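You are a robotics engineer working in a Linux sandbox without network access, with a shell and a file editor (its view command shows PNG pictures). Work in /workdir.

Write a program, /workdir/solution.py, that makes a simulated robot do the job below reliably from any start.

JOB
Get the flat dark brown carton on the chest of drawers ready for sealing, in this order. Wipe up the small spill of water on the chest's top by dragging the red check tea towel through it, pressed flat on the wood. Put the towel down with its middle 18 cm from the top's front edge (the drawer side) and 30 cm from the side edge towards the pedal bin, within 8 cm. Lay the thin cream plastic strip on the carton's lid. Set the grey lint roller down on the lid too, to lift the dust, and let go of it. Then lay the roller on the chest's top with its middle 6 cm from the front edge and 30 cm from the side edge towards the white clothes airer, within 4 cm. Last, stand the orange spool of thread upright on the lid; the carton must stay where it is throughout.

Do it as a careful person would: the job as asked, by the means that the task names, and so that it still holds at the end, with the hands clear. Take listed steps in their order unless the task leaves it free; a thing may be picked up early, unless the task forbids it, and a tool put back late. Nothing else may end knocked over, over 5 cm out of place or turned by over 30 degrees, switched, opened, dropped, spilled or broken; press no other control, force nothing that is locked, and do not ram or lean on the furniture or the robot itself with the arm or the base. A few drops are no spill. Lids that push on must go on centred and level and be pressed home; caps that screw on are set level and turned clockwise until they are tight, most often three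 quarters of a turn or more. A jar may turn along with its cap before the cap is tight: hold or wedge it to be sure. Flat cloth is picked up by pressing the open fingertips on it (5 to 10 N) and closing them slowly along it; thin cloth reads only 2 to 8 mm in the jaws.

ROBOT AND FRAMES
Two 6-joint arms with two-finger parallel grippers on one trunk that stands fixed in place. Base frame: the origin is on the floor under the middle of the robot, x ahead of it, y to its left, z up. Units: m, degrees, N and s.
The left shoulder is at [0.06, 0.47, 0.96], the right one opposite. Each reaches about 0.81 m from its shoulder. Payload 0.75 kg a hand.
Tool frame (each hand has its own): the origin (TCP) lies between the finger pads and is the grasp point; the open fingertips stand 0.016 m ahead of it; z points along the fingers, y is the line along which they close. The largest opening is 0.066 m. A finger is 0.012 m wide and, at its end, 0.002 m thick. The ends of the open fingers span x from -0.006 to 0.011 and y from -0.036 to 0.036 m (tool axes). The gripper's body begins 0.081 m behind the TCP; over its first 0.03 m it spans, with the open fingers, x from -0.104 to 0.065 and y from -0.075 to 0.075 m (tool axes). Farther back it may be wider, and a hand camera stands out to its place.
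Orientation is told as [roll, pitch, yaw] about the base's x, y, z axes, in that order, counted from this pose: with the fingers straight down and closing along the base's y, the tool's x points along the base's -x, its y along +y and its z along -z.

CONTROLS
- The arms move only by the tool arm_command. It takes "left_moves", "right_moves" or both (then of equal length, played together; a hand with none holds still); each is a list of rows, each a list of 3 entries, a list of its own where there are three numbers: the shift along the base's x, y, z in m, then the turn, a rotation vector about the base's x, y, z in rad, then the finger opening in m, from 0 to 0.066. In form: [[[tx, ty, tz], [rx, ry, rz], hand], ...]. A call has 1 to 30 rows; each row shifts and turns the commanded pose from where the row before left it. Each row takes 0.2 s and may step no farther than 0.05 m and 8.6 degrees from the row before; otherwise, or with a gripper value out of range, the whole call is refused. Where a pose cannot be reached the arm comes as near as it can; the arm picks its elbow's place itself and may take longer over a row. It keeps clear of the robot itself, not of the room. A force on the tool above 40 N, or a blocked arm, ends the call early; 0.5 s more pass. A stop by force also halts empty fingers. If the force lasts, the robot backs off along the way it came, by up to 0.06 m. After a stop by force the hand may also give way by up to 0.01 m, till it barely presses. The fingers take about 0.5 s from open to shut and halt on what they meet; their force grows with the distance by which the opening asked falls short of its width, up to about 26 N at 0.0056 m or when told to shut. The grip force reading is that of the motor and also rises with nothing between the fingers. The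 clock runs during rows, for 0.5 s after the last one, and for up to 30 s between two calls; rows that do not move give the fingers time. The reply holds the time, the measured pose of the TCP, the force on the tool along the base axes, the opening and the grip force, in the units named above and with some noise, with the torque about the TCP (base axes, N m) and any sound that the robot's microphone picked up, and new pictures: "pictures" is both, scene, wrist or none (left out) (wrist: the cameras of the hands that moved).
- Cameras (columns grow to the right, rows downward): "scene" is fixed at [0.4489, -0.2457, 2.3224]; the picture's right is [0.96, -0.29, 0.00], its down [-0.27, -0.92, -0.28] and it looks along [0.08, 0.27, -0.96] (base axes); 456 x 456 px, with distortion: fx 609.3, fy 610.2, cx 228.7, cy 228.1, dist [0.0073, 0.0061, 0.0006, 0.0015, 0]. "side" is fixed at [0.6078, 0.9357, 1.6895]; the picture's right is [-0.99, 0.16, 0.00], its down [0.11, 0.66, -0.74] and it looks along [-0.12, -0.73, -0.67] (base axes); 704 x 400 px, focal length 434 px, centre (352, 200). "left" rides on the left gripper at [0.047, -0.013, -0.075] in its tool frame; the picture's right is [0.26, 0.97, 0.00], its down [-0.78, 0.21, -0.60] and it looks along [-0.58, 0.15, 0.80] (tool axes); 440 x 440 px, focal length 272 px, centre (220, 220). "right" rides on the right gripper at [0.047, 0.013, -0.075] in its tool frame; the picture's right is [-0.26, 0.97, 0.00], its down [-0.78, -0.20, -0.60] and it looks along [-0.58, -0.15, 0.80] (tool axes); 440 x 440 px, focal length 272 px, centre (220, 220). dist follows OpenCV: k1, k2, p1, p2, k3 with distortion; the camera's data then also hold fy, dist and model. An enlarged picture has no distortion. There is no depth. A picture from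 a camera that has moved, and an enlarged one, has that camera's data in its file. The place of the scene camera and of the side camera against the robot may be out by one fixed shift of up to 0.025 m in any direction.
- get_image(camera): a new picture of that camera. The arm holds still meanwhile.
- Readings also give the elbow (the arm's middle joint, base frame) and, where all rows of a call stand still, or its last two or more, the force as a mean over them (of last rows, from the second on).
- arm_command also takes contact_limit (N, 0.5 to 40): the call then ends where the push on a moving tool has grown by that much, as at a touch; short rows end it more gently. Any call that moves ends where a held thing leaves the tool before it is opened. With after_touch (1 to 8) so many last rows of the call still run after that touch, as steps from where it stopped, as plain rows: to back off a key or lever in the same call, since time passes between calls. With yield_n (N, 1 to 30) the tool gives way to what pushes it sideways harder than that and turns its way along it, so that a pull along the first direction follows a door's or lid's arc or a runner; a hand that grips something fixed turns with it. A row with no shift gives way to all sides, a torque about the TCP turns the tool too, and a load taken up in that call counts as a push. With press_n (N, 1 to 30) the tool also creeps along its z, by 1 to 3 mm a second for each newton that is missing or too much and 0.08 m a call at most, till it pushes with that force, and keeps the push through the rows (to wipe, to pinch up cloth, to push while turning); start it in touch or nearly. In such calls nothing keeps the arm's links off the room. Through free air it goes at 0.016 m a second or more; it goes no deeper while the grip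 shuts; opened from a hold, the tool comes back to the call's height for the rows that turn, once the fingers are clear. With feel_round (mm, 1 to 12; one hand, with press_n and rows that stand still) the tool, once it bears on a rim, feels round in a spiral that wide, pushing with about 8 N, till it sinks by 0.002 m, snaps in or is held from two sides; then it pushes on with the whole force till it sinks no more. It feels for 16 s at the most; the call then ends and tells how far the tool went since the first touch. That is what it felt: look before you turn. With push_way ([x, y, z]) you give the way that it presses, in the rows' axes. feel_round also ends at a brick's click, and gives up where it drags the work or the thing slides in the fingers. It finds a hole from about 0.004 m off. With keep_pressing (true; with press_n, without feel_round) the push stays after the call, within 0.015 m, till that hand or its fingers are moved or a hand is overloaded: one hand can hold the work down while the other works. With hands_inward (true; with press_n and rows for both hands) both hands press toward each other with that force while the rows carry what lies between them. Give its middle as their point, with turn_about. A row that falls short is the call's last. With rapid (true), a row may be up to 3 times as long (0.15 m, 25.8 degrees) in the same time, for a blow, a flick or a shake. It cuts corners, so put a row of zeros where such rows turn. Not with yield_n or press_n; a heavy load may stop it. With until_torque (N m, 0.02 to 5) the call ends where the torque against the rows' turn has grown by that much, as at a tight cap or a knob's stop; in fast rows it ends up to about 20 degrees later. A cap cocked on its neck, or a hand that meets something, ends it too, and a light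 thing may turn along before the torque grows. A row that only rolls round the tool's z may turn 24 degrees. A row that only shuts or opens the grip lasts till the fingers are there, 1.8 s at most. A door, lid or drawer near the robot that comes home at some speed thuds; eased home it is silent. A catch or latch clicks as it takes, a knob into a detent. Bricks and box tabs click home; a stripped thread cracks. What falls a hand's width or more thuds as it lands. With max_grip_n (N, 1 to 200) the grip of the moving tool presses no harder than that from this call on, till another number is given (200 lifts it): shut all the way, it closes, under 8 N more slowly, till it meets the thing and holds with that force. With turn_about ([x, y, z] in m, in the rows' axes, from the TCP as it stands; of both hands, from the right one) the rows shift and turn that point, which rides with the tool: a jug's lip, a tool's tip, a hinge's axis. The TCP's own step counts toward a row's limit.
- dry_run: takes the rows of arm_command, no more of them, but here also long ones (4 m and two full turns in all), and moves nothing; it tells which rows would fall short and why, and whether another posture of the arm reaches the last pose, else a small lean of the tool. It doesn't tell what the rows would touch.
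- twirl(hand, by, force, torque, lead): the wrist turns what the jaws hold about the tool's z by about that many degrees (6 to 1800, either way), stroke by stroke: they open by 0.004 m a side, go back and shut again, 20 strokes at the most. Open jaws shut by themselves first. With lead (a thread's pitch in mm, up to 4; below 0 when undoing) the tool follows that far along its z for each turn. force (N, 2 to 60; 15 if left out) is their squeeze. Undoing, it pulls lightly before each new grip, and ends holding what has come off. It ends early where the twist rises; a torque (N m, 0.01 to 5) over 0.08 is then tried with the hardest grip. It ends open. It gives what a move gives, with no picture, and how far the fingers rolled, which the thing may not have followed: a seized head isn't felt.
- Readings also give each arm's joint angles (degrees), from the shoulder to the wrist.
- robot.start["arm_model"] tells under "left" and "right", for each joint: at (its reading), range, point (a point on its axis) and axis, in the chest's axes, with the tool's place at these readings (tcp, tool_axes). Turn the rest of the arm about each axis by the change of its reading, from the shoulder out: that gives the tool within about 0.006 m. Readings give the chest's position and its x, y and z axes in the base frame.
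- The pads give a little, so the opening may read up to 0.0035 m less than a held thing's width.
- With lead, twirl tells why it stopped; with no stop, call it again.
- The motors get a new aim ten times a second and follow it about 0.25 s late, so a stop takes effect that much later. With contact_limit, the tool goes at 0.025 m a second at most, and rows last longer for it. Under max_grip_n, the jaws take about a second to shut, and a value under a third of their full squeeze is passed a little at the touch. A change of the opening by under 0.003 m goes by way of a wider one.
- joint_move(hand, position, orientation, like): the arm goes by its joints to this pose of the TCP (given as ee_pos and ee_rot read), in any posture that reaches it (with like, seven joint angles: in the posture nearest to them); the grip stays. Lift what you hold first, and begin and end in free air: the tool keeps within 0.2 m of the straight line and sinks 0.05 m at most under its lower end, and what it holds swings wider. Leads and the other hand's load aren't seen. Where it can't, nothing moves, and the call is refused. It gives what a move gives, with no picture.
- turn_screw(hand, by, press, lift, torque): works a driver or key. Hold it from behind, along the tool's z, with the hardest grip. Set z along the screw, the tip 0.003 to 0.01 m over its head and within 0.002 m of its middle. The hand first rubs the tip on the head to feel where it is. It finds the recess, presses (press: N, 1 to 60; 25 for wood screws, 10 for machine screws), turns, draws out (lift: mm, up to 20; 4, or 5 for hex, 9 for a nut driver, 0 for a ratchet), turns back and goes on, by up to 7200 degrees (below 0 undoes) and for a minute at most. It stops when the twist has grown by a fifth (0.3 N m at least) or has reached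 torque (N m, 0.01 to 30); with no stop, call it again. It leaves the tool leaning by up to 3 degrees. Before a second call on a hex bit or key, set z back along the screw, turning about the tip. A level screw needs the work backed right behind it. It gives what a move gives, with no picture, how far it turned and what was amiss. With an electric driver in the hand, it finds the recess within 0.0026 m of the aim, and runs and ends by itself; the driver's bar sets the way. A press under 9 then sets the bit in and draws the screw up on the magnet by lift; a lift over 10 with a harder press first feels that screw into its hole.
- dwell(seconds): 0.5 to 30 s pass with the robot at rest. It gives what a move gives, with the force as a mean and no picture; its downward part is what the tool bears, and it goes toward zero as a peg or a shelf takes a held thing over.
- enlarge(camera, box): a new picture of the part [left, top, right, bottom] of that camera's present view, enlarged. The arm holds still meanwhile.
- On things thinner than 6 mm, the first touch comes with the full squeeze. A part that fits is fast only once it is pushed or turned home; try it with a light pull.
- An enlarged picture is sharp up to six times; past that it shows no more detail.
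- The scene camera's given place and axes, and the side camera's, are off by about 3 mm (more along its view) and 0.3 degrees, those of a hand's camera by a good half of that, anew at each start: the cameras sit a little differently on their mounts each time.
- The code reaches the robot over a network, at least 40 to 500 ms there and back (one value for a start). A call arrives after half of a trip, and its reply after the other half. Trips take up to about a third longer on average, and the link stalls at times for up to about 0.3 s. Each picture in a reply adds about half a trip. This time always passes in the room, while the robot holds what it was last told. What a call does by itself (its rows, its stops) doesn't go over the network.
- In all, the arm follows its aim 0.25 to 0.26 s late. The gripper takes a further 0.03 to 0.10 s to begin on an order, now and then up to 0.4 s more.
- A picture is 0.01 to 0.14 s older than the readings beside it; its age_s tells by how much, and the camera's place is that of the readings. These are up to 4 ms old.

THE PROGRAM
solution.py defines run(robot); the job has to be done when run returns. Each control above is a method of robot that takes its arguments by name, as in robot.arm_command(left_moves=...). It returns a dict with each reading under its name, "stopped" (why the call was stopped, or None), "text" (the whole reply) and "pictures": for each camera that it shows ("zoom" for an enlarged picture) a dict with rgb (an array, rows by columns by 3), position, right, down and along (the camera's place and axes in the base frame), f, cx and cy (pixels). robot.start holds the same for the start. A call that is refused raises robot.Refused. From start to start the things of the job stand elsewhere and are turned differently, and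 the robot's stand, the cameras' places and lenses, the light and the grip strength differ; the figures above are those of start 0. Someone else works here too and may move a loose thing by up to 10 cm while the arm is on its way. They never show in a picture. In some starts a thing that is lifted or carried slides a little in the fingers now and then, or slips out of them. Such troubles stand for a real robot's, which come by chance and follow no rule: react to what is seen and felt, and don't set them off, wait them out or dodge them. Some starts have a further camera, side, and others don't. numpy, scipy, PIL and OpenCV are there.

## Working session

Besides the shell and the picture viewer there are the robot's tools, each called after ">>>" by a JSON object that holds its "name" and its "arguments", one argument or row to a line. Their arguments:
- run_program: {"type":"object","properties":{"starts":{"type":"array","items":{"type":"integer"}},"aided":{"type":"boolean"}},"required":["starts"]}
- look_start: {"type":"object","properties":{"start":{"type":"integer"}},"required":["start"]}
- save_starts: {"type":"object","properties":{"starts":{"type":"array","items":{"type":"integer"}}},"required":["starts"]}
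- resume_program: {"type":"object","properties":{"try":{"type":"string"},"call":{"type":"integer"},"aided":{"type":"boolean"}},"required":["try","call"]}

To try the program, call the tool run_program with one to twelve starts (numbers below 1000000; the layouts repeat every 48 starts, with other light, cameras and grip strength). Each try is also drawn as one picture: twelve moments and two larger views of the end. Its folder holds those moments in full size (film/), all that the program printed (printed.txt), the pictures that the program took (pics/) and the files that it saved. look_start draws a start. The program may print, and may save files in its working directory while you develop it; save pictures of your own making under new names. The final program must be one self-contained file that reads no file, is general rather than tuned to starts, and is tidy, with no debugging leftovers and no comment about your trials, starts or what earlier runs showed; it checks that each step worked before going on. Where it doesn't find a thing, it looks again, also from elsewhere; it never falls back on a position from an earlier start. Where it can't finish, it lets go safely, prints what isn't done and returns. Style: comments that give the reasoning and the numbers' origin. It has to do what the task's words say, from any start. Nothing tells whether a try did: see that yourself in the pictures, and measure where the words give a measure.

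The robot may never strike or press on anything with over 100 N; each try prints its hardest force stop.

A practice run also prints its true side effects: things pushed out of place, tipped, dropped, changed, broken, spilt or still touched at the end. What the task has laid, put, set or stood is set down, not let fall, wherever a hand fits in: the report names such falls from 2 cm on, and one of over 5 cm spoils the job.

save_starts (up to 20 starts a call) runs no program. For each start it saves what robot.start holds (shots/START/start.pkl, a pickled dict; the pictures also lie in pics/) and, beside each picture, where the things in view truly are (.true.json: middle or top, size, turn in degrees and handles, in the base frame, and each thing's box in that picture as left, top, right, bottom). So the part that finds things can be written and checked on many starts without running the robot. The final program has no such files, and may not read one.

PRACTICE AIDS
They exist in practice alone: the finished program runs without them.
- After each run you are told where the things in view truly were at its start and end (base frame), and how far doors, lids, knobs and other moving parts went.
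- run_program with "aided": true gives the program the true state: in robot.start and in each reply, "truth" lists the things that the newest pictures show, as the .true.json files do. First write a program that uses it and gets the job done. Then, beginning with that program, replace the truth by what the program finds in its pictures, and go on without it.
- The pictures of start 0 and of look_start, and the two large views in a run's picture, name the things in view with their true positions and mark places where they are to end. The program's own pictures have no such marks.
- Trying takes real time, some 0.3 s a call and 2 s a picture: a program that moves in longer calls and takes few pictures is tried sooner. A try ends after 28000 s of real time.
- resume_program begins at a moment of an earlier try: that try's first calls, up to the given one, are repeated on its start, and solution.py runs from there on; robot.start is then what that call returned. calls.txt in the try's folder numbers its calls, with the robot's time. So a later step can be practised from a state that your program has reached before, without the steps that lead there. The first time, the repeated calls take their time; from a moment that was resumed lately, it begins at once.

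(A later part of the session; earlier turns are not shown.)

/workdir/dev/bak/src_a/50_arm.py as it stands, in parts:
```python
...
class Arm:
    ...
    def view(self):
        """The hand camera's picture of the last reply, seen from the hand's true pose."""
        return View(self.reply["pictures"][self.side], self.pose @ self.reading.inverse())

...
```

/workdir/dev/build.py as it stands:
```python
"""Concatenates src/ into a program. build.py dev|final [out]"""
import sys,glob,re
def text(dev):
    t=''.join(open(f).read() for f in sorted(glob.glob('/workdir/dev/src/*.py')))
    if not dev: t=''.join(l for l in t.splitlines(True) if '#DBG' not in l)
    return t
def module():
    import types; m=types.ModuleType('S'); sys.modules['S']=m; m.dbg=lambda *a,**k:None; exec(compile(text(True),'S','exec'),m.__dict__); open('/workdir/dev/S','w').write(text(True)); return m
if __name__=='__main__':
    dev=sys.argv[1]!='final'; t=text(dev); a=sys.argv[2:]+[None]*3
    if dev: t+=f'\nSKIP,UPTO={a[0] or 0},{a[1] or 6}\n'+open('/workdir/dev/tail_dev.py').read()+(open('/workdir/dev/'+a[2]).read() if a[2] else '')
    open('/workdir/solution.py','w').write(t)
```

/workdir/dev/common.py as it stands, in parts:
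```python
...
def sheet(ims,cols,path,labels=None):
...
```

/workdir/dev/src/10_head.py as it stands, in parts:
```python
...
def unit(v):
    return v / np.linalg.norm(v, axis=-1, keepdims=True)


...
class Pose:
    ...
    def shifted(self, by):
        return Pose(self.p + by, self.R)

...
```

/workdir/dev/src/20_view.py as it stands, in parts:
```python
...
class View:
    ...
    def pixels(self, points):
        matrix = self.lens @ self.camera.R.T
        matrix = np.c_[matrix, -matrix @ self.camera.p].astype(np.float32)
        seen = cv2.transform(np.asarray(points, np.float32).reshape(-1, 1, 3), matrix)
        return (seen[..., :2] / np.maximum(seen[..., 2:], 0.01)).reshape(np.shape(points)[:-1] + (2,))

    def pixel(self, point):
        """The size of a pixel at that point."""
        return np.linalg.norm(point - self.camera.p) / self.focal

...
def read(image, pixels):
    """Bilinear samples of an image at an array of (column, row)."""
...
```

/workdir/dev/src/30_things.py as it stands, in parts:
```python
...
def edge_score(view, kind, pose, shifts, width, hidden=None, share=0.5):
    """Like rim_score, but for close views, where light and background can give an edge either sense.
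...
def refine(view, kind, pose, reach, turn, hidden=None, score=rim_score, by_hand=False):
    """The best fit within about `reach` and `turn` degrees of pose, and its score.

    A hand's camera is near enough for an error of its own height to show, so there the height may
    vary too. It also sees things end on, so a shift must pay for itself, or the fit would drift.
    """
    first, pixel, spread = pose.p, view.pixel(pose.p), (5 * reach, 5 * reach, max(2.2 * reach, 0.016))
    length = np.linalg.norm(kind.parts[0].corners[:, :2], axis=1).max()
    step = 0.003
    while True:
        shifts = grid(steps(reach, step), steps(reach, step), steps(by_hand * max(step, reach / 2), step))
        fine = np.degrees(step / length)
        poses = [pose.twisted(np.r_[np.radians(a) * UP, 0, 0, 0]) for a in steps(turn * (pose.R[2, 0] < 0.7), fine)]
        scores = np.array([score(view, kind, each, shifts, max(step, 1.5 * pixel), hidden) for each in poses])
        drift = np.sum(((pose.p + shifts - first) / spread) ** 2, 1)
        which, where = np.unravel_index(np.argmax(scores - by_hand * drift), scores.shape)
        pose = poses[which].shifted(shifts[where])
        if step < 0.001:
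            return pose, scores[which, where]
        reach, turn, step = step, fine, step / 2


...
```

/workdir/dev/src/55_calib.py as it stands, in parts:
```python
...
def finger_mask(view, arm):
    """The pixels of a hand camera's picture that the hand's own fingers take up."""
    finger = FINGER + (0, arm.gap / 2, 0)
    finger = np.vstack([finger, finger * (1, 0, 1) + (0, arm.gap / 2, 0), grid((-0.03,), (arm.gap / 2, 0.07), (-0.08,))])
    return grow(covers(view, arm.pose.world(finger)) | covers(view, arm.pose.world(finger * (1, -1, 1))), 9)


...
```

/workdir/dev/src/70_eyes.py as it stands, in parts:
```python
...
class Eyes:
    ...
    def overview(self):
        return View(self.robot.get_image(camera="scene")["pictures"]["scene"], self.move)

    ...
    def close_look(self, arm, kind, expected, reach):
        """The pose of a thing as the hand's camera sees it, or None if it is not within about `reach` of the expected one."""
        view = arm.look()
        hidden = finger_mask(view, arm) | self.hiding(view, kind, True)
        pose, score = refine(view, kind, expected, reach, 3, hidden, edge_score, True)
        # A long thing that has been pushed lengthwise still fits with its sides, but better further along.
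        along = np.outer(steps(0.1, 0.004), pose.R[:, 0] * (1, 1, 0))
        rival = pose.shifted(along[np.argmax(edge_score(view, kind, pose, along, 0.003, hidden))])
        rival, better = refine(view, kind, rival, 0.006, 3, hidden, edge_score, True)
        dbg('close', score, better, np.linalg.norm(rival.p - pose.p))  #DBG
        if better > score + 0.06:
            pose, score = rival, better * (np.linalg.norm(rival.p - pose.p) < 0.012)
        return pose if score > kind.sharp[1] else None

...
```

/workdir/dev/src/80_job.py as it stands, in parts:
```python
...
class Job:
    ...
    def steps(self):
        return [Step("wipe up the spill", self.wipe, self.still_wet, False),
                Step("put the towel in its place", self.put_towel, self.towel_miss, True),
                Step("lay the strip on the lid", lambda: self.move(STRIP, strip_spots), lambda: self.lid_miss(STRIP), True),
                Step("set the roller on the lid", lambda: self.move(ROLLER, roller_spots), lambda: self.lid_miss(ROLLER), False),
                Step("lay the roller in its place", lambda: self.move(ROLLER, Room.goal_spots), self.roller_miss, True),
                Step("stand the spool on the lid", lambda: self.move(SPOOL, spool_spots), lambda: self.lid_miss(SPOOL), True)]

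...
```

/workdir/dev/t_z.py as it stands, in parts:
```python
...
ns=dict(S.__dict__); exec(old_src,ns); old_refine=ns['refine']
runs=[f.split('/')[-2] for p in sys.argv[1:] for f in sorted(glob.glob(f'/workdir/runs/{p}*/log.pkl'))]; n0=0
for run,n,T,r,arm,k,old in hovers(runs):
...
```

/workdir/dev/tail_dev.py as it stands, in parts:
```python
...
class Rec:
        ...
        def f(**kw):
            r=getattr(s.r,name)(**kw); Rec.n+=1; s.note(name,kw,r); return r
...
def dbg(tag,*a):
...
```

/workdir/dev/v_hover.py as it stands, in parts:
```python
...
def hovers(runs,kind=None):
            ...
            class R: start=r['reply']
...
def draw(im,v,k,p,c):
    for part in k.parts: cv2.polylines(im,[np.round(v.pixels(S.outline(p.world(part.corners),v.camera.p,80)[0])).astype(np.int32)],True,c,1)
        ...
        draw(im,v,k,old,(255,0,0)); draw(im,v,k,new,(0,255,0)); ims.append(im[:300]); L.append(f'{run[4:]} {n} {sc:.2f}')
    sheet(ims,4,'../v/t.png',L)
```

```bash
cd /workdir/dev; awk '/plan spool/{p=1} p' /workdir/runs/028_start58/log.txt | grep -v find | cut -c1-190 | head -70; python v_hover.py spool 028_start58
```

```text
167 264.4 plan spool left  c5 g62 x4 t40 l0 r0.53/0.51 >[127 -228 97] y-15
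168 272.5     mv l 11 [-104 -325 176] e[-4 0 -1] 1.7d F [-5, 18, -10] g 0.0658 r0.525    CARTON2 
169 274.2     mv l 5 [-32 -344 100] e[1 -0 6] 1.0d F [0, -2, 6] g 0.0658 r0.520   IN[7 0 99]t0y-57 CARTON2 
170 274.2   hover spool 90 0.62  moved [0 0 0] err[-3 0 0] tilt0
170 274.2 HITCH the spool is not where it was
171 276.0     mv l 4 [-100 -329 161] e[5 -4 -26] 2.3d F [1, 0, -9] g 0.0658 r0.527    CARTON2 
172 276.9     mv l 1 [-104 -326 187] e[0 -1 0] 0.3d F [3, 1, -9] g 0.0658 r0.533    CARTON2 
173 279.8     mv l 11 [-307 -172 222] e[1 -2 22] 3.2d F [3, -15, 10] g 0.0658 r0.498    CARTON2 
177 279.8 survey towel [207 133] true [203 96 4]y t carton err[-2 -0 0] -0deg tilt0 [250 -258 37]y180.0 t0 | strip [170 -306 81]y164.0 t0 | roller [55 -101 26]y0.0 t0 | spool [28 -359 21]y-5
177 279.8 again stand the spool on the lid
177 279.8 plan spool left  c5 g62 x4 t40 l0 r0.53/0.51 >[127 -228 97] y-15
178 288.4     mv l 11 [-106 -316 177] e[-6 9 0] 1.4d F [-5, 14, -6] g 0.0658 r0.520    CARTON2 
179 290.1     mv l 5 [-32 -344 99] e[0 -1 4] 0.9d F [0, -4, 7] g 0.0658 r0.518   IN[5 2 98]t0y-57 CARTON2 
180 290.1   hover spool 90 0.94  moved [26 -1 1] err[23 -1 1] tilt0
181 292.6     mv l 4 [3 -345 77] e[1 2 -7] 0.9d F [-7, 13, -4] g 0.0621 r0.528   IN[15 -8 59]t0y-57 CARTON2 
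182 293.8     mv l 3 [19 -352 61] e[-1 0 0] 0.4d F [-11, 18, -2] g 0.0621 r0.533   IN[19 -5 36]t0y-57 CARTON2 
183 293.8   hover spool 45 0.76 (+0.10@3) moved [2 0 1] err[25 -1 2] tilt0
184 295.4     mv l 3 [39 -357 40] e[-0 0 -1] 0.2d F [-13, 18, -2] g 0.0621 r0.537   IN[22 -6 7]t0y-57 CARTON2 
185 295.4   hover spool 18 0.77  moved [2 -1 -1] err[27 -1 1] tilt0
186 296.9     mv l 2 [52 -361 27] e[0 -0 0] 0.1d F [-15, 20, -2] g 0.0618 r0.543   IN[24 -5 -13]t0y-57 CARTON2 
186 296.9   at off(tool) [-0 -0 -0] [28 -359 21]y-57.0 t0
187 298.8     mv l 5 [54 -362 27]  F [-6, 8, 1] g 0.0139 r0.544   IN[26 -4 -15]t1y-57 CARTON2 
188 299.9     mv l 1 [55 -362 28]  F [-5, 8, 1] g 0.0082 r0.544   IN[29 -3 -20]t12y-55 CARTON2 
188 299.9   closed 0.0082 [23 -356 24]y-55.0 t12
188 299.9   LOST None
188 299.9 HITCH the spool is not in the hand
189 301.8     mv l 4 [55 -362 27]  F [-6, 8, 0] g 0.0165 r0.544   IN[33 -3 -21]t0y-57 CARTON2 
190 302.9     mv l 2 [55 -362 33] e[0 1 -7] 0.5d F [-11, 18, -6] g 0.0165 r0.547   IN[33 -3 -21]t0y-56 CARTON2 
191 304.7     mv l 4 [54 -363 37] e[-1 -1 -4] 0.5d F [-6, 12, -5] g 0.0623 r0.549   IN[41 -2 -13]t0y-56 CARTON2 
192 306.2     mv l 4 [22 -357 77] e[4 -5 -10] 0.9d F [14, -22, 3] g 0.0623 r0.544   IN[41 1 39]t0y-56 CARTON2 
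193 307.9     mv l 5 [-66 -337 186] e[1 -4 -1] 0.7d F [0, 0, -9] g 0.0623 r0.553    CARTON2 
194 310.9     mv l 11 [-310 -171 222] e[-2 -1 22] 3.0d F [3, -16, 10] g 0.0652 r0.497    CARTON2 
198 310.9 survey towel [211 121] true [203 96 4]y t carton err[-2 -0 0] 1deg tilt0 [250 -258 37]y179.0 t0 | strip [170 -306 81]y164.0 t0 | roller [55 -101 26]y0.0 t0 | spool [18 -354 21]y-56
198 310.9 again stand the spool on the lid
198 310.9 plan spool left  c4 g62 x4 t40 l0 r0.49/0.51 >[127 -228 97] y15
199 318.1     mv l 8 [-81 -254 183] e[-5 9 6] 1.2d F [0, -1, 7] g 0.0652 r0.457    CARTON2 
200 320.0     mv l 6 [-29 -310 86] e[-1 3 -8] 0.7d F [-10, 13, -4] g 0.0652 r0.462   IN[-7 1 90]t0y-56 CARTON2 
201 320.0   hover spool 90 0.82 (+0.12@3) moved [13 -1 6] err[11 -0 6] tilt0
202 322.2     mv l 3 [-5 -321 90] e[3 -1 1] 0.5d F [-12, 14, -5] g 0.0621 r0.481   IN[16 -8 77]t0y-56 CARTON2 
203 323.4     mv l 3 [5 -333 65] e[-1 1 -1] 0.4d F [-12, 15, -2] g 0.0621 r0.485   IN[10 -7 48]t0y-56 CARTON2 
204 323.4   hover spool 45 0.89  moved [-1 1 1] err[10 0 7] tilt0
205 325.0     mv l 3 [16 -347 45] e[-1 -1 -1] 0.2d F [-12, 14, -2] g 0.0621 r0.493   IN[12 -6 21]t0y-56 CARTON2 
206 325.0   hover spool 18 0.87  moved [1 -1 -1] err[11 -0 6] tilt0
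207 326.4     mv l 2 [27 -354 30] e[0 1 -0] 0.4d F [-13, 15, -2] g 0.0621 r0.498   IN[12 -8 2]t0y-56 CARTON2 
207 326.4   at off(tool) [0 1 0] [18 -354 21]y-56.0 t0
208 328.4     mv l 5 [28 -355 31]  F [-7, 8, 1] g 0.0207 r0.499   IN[13 -6 1]t0y-56 CARTON2 
209 329.2     mv l 1 [29 -354 31]  F [-4, 8, 1] g 0.0207 r0.499   IN[14 -6 0]t0y-56 CARTON2 
209 329.2   closed 0.0207 [20 -351 22]y-56.0 t0
210 330.5     mv l 3 [28 -354 48] e[2 0 -18] 1.6d F [-6, 6, -9] g 0.0207 r0.511   IN[13 -6 2]t2y-56 CARTON2 
211 332.0     mv l 4 [29 -361 133] e[2 -6 -8] 0.7d F [0, 1, -8] g 0.0207 r0.550   IN[12 -6 2]t1y-56 CARTON2 
212 333.8     mv l 6 [131 -229 147] e[2 -2 6] 0.6d F [22, -16, 9] g 0.0207 r0.539   IN[10 -6 2]t1y-42 CARTON2 
213 333.8   over IN[10 -6 2]t1y-42 CARTON2 held [4 -2 2]
214 335.1     mv l 2 [128 -226 127] e[-1 2 1] 0.2d F [20, -14, 5] g 0.0207 r0.525   IN[10 -5 2]t1y-42 CARTON2 
215 336.2     mv l 2 [129 -225 115] e[-0 2 5] 0.6d F [16, -12, 6] g 0.0207 r0.518   IN[10 -6 2]t1y-41 CARTON2 
216 337.1     mv l 1 [129 -226 115] e[-0 1 5] 0.6d F [12, -8, 5] g 0.0207 r0.518   IN[10 -5 1]t1y-41 CARTON2 
217 337.9     mv l 1 [128 -227 108] e[-1 1 7] 0.7d F [9, -5, 7] g 0.0207 r0.514   IN[11 -6 2]t1y-42 CARTON2 
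217 337.9   down off(tool) [-3 0 -6] [121 -227 99]y-42.0 t1
218 340.1     mv l 4 [128 -227 107]  F [0, 2, 0] g 0.0284 r0.513   IN[12 -5 4]t0y-42 CARTON2 
219 341.4     mv l 3 [126 -227 113] e[-2 -1 -6] 0.8d F [-12, 8, -8] g 0.0284 r0.518   IN[15 -3 10]t0y-42 CARTON2 
220 342.9     mv l 4 [128 -227 119] e[-0 -0 -2] 0.3d F [-3, 3, -3] g 0.0625 r0.520   IN[19 -5 13]t0y-42 CARTON2 
221 344.3     mv l 4 [102 -209 162] e[8 -3 -4] 0.3d F [19, -13, 6] g 0.0625 r0.516   IN[24 -7 66]t0y-42 CARTON2 
222 347.8     mv l 13 [-312 -173 216] e[-4 -4 16] 1.1d F [3, -15, 9] g 0.0654 r0.494    CARTON2 
226 347.8 survey towel [211 121] true [203 96 4]y t carton err[-2 -0 0] 1deg tilt0 [250 -258 37]y179.0 t0 | strip [170 -306 81]y164.0 t0 | roller [55 -101 26]y0.0 t0 | spool [122 -227 96]y-4
226 347.8 done stand the spool on the lid
226 347.8 end real880 cpu86
```

View /workdir/v/t.png

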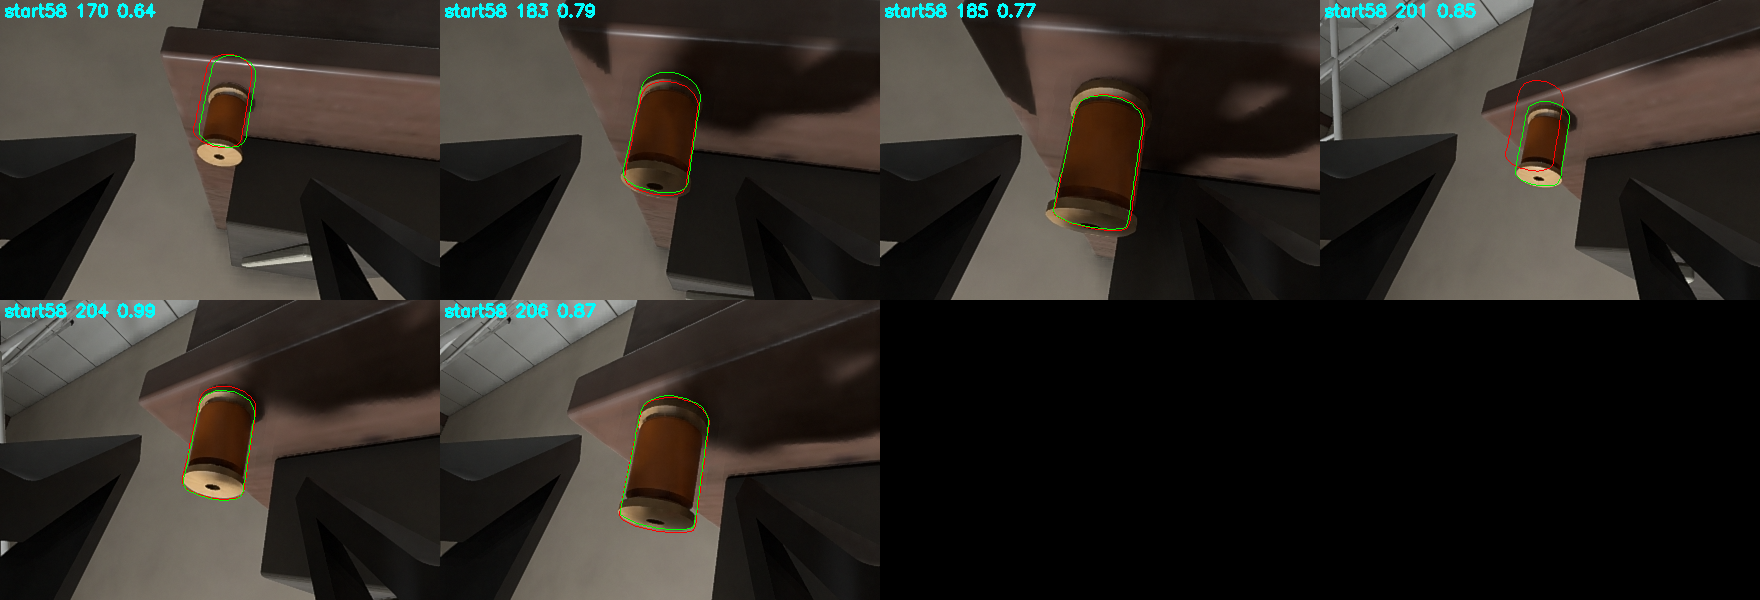

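```bash
cd /workdir/dev; python - <<'EOF'
def sub(f,a,b):
    s=open(f).read(); assert s.count(a)==1,(f,a,s.count(a)); open(f,'w').write(s.replace(a,b))
sub('src/30_things.py','''    first, pixel, spread = pose.p, view.pixel(pose.p), (5 * reach, 5 * reach, max(2.2 * reach, 0.016))
''','''    first, pixel, spread = pose.p, view.pixel(pose.p), [min(5 * reach, 0.07)] * 2 + [max(reach, 0.016)]
''')
sub('src/30_things.py','''steps(by_hand * max(step, reach / 2), step))''','''steps(by_hand * max(step, reach / 3), step))''')
sub('src/70_eyes.py','''        # A long thing that has been pushed lengthwise still fits with its sides, but better further along.
        along = np.outer(steps(0.1, 0.004), pose.R[:, 0] * (1, 1, 0))
        rival = pose.shifted(along[np.argmax(edge_score(view, kind, pose, along, 0.003, hidden))])
        rival, better = refine(view, kind, rival, 0.006, 3, hidden, edge_score, True)
        dbg('close', score, better, np.linalg.norm(rival.p - pose.p))  #DBG
        if better > score + 0.06:
            pose, score = rival, better * (np.linalg.norm(rival.p - pose.p) < 0.012)
''','''        # A wrong fit can match in part: that of the standing spool when it is too near or too far, and that
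        # of a lying thing when it has been pushed lengthwise. The right one is then found along that line.
        if pose.R[2, 0] > 0.7:
            line, width, allowed = np.outer(steps(0.02, 0.002), unit(pose.p - view.camera.p)), 0.0015, 0.03
        else:
            line, width, allowed = np.outer(steps(0.1, 0.004), pose.R[:, 0]), 0.003, 0.012
        rival = pose.shifted(line[np.argmax(edge_score(view, kind, pose, line, width, hidden))])
        rival, better = refine(view, kind, rival, 0.006, 3, hidden, edge_score, True)
        dbg('close', score, better, np.linalg.norm(rival.p - pose.p))  #DBG
        if better > score + 0.06:
            pose, score = rival, better * (np.linalg.norm(rival.p - pose.p) < allowed)
''')
EOF
cat > t_ray.py <<'EOF'
from v_hover import *
import glob
runs=[f.split('/')[-2] for p in sys.argv[1:] for f in sorted(glob.glob(f'/workdir/runs/{p}*/log.pkl'))]; n0=0; ims=[];L=[]
for run,n,T,r,arm,k,old in hovers(runs,'spool'):
    v=arm.view(); h=S.finger_mask(v,arm); n0+=1
    pose,score=S.refine(v,k,old,0.009 if r['dist']>0.08 else 0.003,3,h,S.edge_score,True)
    if pose.R[2,0]<0.7: continue
    line=np.outer(S.steps(0.02,0.002),S.unit(pose.p-v.camera.p))
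    rival=pose.shifted(line[np.argmax(S.edge_score(v,k,pose,line,0.0015,h))]); rival,better=S.refine(v,k,rival,0.006,3,h,S.edge_score,True)
    if better>score+0.06:
        print(run,n,r['dist'],np.round((pose.p-old.p)*1000),round(score,2),np.round((rival.p-old.p)*1000),round(better,2),flush=True)
        im=r['reply']['pictures'][arm.side]['rgb'].copy(); draw(im,v,k,pose,(255,0,0)); draw(im,v,k,rival,(0,255,0)); c=np.clip(v.pixels(pose.p).astype(int),110,330); ims.append(cv2.resize(im[c[1]-110:c[1]+110,c[0]-110:c[0]+110],None,fx=1.5,fy=1.5)); L.append(f'{run[1:3]}.{run[9:]} {n}')
print(n0); sheet(ims,5,'../v/t.png',L)
EOF
timeout 570 python t_ray.py 027 028 015
```

```text
027_start28 165 0.018 [-1.  0. -1.] 0.85 [-4. -0.  1.] 0.92
028_start58 170 0.09 [ 1.  2. -1.] 0.62 [ 11.   2. -11.] 0.7
028_start58 185 0.018 [ 2. -1. -1.] 0.77 [-11.   1.   3.] 0.86
028_start58 201 0.09 [13. -2.  4.] 0.82 [22. -8.  1.] 0.94
028_start58 204 0.045 [-1.  1.  1.] 0.89 [ 5. -4. -2.] 0.96
107
```

View /workdir/v/t.png

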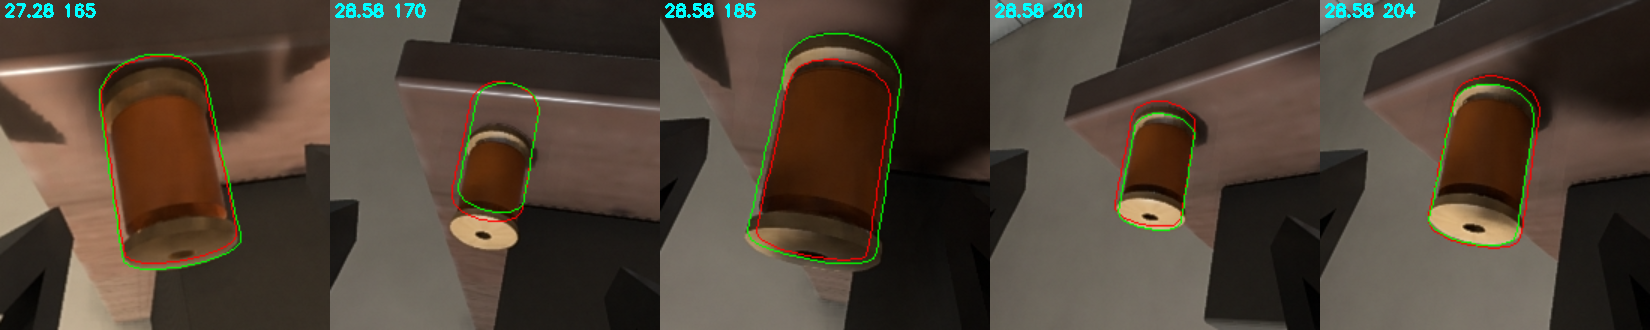

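```bash
cd /workdir/dev; python - <<'EOF'
def sub(f,a,b):
    s=open(f).read(); assert s.count(a)==1,(f,a,s.count(a)); open(f,'w').write(s.replace(a,b))
sub('src/70_eyes.py','''        # A wrong fit can match in part: that of the standing spool when it is too near or too far, and that
        # of a lying thing when it has been pushed lengthwise. The right one is then found along that line.
''','''        # A wrong fit can match in part. The standing spool's inner rings pass for the outline of one that is
        # further off, and a lying thing that has been pushed lengthwise still fits with its sides.
''')
sub('src/70_eyes.py','''np.outer(steps(0.02, 0.002), unit(pose.p - view.camera.p)), 0.0015, 0.03''','''np.outer(np.arange(0, 0.021, 0.002), unit(view.camera.p - pose.p)), 0.0015, 0.03''')
EOF
(timeout 570 python t_plan.py $(seq 0 2 35) > /tmp/p0.txt &  timeout 570 python t_plan.py $(seq 1 2 35) > /tmp/p1.txt; wait); sort -n /tmp/p0.txt /tmp/p1.txt | cut -c1-260
```

```text
0 0.35 0.20 str l c10 g54 x71 t50 l0 r44/55 | rol l c21 g66 x16 t-43 l16 r34/54 | rol l c11 g66 x19 t34 l16 r57/49 | spo r c3 g62 x4 t30 l0 r39/54 27s
1 0.35 0.10 str r c6 g34 x-32 t41 l8 r34/51 | RELAY rol l c20 g66 x35 t15 l0 r47/50 | rol r c17 g66 x16 t38 l24 r57/47 | rol r c7 g66 x19 t25 l16 r51/55 | spo r c3 g62 x4 t20 l0 r44/52 68s
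2 0.35 0.10 str r c13 g28 x-66 t23 l12 r39/54 | RELAY rol l c20 g66 x35 t-21 l8 r45/50 | rol r c14 g66 x17 t34 l16 r56/49 | rol r c7 g66 x34 t29 l16 r51/55 | spo r c2 g62 x4 t30 l0 r33/50 64s
3 0.30 -0.25 str r c8 g28 x-3 t13 l8 r32/52 | rol r c7 g65 x50 t17 l8 r52/45 | rol r c5 g65 x35 t0 l0 r50/42 | spo r c1 g62 x4 t10 l0 r35/49 40s
4 0.30 0.15 str r c8 g42 x45 t16 l4 r44/54 | rol l c24 g66 x20 t-41 l8 r30/56 | rol r c14 g65 x22 t31 l24 r51/54 | spo r c2 g62 x4 t30 l0 r32/50 41s
5 0.30 0.25 str l c6 g54 x55 t45 l0 r35/53 | rol l c11 g66 x20 t30 l0 r35/54 | rol l c4 g66 x19 t34 l16 r53/39 | spo r c3 g62 x4 t40 l0 r36/50 34s
6 0.45 0.15 str r c27 g34 x-70 t32 l12 r47/59 | RELAY rol l c46 g66 x52 t25 l16 r40/55 | rol r c32 g66 x46 t38 l24 r56/55 | rol r c17 g66 x15 t-46 l24 r51/57 | spo r c6 g62 x4 t40 l0 r41/53 52s
7 0.40 0.05 str r c17 g28 x66 t23 l12 r42/57 | RELAY rol l c17 g66 x50 t26 l8 r39/51 | rol r c15 g65 x16 t38 l24 r55/48 | rol r c7 g66 x19 t25 l16 r52/54 | spo r c2 g62 x4 t30 l0 r38/50 41s
8 0.35 0.10 RELAY str l c13 g54 x-67 t25 l4 r55/47 | str r c4 g54 x30 t40 l0 r54/52 | RELAY rol l c19 g66 x35 t15 l0 r46/50 | rol r c17 g66 x16 t38 l24 r57/47 | rol r c7 g66 x19 t25 l16 r51/55 | spo r c1 g62 x4 t30 l0 r33/49 102s
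9 0.35 0.20 str r c9 g28 x32 t41 l8 r39/54 | rol l c22 g66 x19 t-38 l16 r37/55 | rol l c11 g66 x19 t34 l16 r57/49 | spo r c10 g50 x4 t20 l0 r54/55 22s
10 0.40 0.35 str l c7 g54 x54 t45 l4 r41/54 | rol l c11 g66 x19 t34 l16 r39/54 | rol l c4 g66 x19 t34 l16 r54/41 | spo l c5 g62 x4 t40 l0 r54/52 25s
11 0.40 0.05 str r c40 g34 x4 t17 l8 r51/54 | RELAY rol l c21 g66 x19 t25 l16 r43/52 | rol r c17 g66 x60 t46 l8 r54/52 | rol r c13 g65 x64 t38 l24 r53/44 | spo r c2 g62 x4 t30 l0 r35/51 71s
12 0.35 0.15 str l c21 g54 x74 t50 l0 r44/58 | rol l c29 g65 x60 t-50 l8 r37/57 | rol r c12 g66 x19 t34 l16 r50/56 | spo r c2 g62 x4 t20 l0 r39/51 27s
13 0.35 -0.30 str r c5 g42 x-23 t11 l4 r35/51 | rol r c7 g66 x50 t21 l8 r54/48 | rol r c8 g65 x35 t9 l8 r53/46 | spo r c3 g62 x4 t10 l0 r47/50 29s
14 0.40 0.15 str r c25 g34 x-69 t26 l8 r46/58 | rol l c32 g66 x64 t-54 l24 r42/57 | rol r c14 g65 x16 t-42 l24 r53/55 | spo r c3 g62 x4 t40 l0 r38/51 42s
15 0.35 0.20 str r c7 g54 x-69 t30 l0 r45/51 | rol l c21 g66 x19 t-38 l16 r34/55 | rol l c8 g65 x15 t38 l24 r55/44 | spo r c4 g62 x4 t40 l0 r38/52 25s
16 0.40 0.05 str r c16 g34 x-48 t28 l12 r40/57 | RELAY rol l c17 g66 x50 t26 l8 r41/51 | rol r c15 g65 x16 t38 l24 r55/48 | rol r c7 g66 x19 t25 l16 r52/54 | spo r c2 g62 x4 t30 l0 r35/50 40s
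17 0.40 0.15 str l c40 g54 x-70 t55 l0 r51/58 | RELAY rol l c30 g66 x35 t0 l0 r44/45 | rol l c33 g66 x60 t-52 l16 r41/58 | rol r c14 g65 x16 t-42 l24 r53/55 | spo r c4 g62 x4 t40 l0 r41/51 51s
18 0.35 0.10 str r c14 g34 x-48 t28 l12 r39/55 | RELAY rol l c11 g66 x35 t21 l8 r41/50 | rol r c9 g66 x60 t36 l8 r54/46 | rol r c5 g66 x61 t22 l16 r52/51 | spo r c1 g62 x4 t20 l0 r37/50 78s
19 0.35 0.20 str r c15 g28 x-69 t32 l12 r42/54 | rol l c19 g66 x20 t31 l8 r40/56 | rol l c6 g65 x16 t38 l24 r54/43 | spo r c3 g62 x4 t40 l0 r36/52 16s
20 0.30 0.25 str l c11 g34 x74 t46 l8 r38/51 | rol l c11 g66 x20 t30 l0 r36/54 | rol l c4 g66 x19 t34 l16 r53/39 | spo r c3 g62 x4 t40 l0 r37/50 32s
21 0.40 0.15 str l c27 g42 x75 t55 l4 r50/58 | rol l c33 g66 x60 t-52 l16 r42/58 | rol r c14 g65 x16 t-42 l24 r53/55 | spo r c3 g62 x4 t40 l0 r37/51 39s
22 0.35 0.20 str r c8 g54 x-67 t25 l0 r44/52 | rol l c21 g66 x19 t-38 l16 r37/55 | rol l c8 g65 x15 t38 l24 r55/44 | spo r c5 g62 x4 t40 l0 r38/52 26s
23 0.35 0.10 str r c10 g34 x69 t31 l8 r37/52 | RELAY rol l c20 g66 x35 t10 l0 r46/51 | rol r c17 g66 x16 t38 l24 r57/47 | rol r c7 g66 x19 t25 l16 r51/55 | spo r c2 g62 x4 t30 l0 r34/49 56s
25 0.40 0.05 str r c21 g28 x-8 t-28 l12 r42/57 | RELAY rol l c13 g66 x51 t25 l16 r39/52 | rol r c11 g65 x16 t38 l24 r54/47 | rol r c5 g65 x20 t31 l8 r51/54 | spo r c2 g62 x4 t30 l0 r34/49 54s
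```

```bash
cd /workdir/dev; ls /workdir/runs | tail -3; grep -n "inner rings" -A8 src/70_eyes.py; (timeout 560 python t_plan.py 24 26 28 30 32 34 > /tmp/p0.txt &  timeout 560 python t_plan.py 27 29 31 33 35 > /tmp/p1.txt; wait); sort -n /tmp/p0.txt /tmp/p1.txt | cut -c1-260
```

```text
028_start62
028_start65
028_start83
129:        # A wrong fit can match in part. The standing spool's inner rings pass for the outline of one that is
130-        # further off, and a lying thing that has been pushed lengthwise still fits with its sides.
131-        if pose.R[2, 0] > 0.7:
132-            line, width, allowed = np.outer(np.arange(0, 0.021, 0.002), unit(view.camera.p - pose.p)), 0.0015, 0.03
133-        else:
134-            line, width, allowed = np.outer(steps(0.1, 0.004), pose.R[:, 0]), 0.003, 0.012
135-        rival = pose.shifted(line[np.argmax(edge_score(view, kind, pose, line, width, hidden))])
136-        rival, better = refine(view, kind, rival, 0.006, 3, hidden, edge_score, True)
137-        dbg('close', score, better, np.linalg.norm(rival.p - pose.p))  #DBG
24 0.35 0.20 str r c12 g28 x-69 t31 l8 r43/51 | rol l c21 g66 x19 t-38 l16 r38/55 | rol l c8 g65 x15 t38 l24 r55/44 | spo r c4 g62 x4 t40 l0 r36/52 38s
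26 0.35 0.10 str r c18 g34 x-69 t26 l8 r40/56 | rol l c29 g66 x60 t50 l0 r38/59 | rol r c9 g65 x18 t31 l24 r52/54 | spo r c3 g62 x4 t20 l0 r45/52 34s
27 0.35 -0.30 str r c9 g28 x24 t17 l8 r35/51 | rol r c7 g66 x19 t29 l16 r53/47 | rol r c1 g65 x20 t21 l8 r49/38 | spo r c1 g62 x4 t10 l0 r42/49 46s
28 0.35 0.20 str r c13 g28 x-66 t21 l8 r46/55 | rol l c21 g66 x19 t-38 l16 r32/55 | rol l c8 g65 x15 t38 l24 r55/44 | spo r c4 g62 x4 t40 l0 r37/52 35s
29 0.30 0.05 str r c7 g54 x60 t0 l0 r48/51 | RELAY rol l c7 g66 x35 t17 l8 r39/49 | rol r c5 g65 x50 t26 l8 r54/46 | rol r c2 g65 x20 t21 l8 r50/48 | spo r c1 g62 x4 t20 l0 r30/49 133s
30 0.30 0.25 str l c6 g54 x-74 t45 l4 r36/51 | rol l c11 g66 x20 t30 l0 r36/54 | rol l c4 g66 x19 t34 l16 r53/39 | spo r c3 g62 x4 t40 l0 r37/50 48s
31 0.40 0.15 str r c19 g42 x-33 t-41 l8 r41/56 | RELAY rol l c30 g66 x35 t5 l0 r45/45 | rol l c33 g66 x60 t-52 l16 r41/58 | rol r c14 g65 x16 t-42 l24 r53/55 | spo r c3 g62 x4 t40 l0 r38/51 60s
32 0.30 0.05 str r c7 g34 x-4 t17 l8 r38/49 | RELAY rol l c6 g66 x35 t21 l8 r34/49 | rol r c5 g66 x20 t26 l8 r53/49 | rol r c3 g65 x19 t29 l16 r50/48 | spo r c1 g62 x4 t20 l0 r31/50 109s
33 0.35 0.10 str r c10 g34 x-66 t21 l8 r40/53 | RELAY rol l c13 g66 x35 t17 l8 r35/50 | rol r c12 g65 x16 t38 l24 r55/46 | rol r c6 g66 x20 t26 l8 r50/54 | spo r c1 g62 x4 t20 l0 r37/51 61s
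34 0.35 0.10 str r c11 g34 x66 t21 l8 r40/55 | RELAY rol l c18 g66 x35 t20 l0 r44/49 | rol r c17 g66 x16 t38 l24 r57/47 | rol r c7 g66 x19 t25 l16 r51/55 | spo r c2 g62 x4 t30 l0 r35/49 62s
35 0.40 0.20 RELAY str l c18 g42 x50 t-35 l4 r50/54 | str r c10 g54 x73 t50 l4 r55/52 | RELAY rol l c26 g66 x35 t17 l16 r40/50 | rol r c22 g66 x55 t50 l24 r56/51 | rol r c13 g65 x61 t47 l16 r51/54 | spo r c3 g62 x4 t40 l0 r40/52 102s
```

```bash
cd /workdir/dev; python build.py dev && timeout 500 python fake.py 5 2>&1 | tail -5
```

```text
set the roller on the lid no hand can take the roller from where it is to its place
lay the roller in its place no hand can take the roller from where it is to its place
{} 239
```

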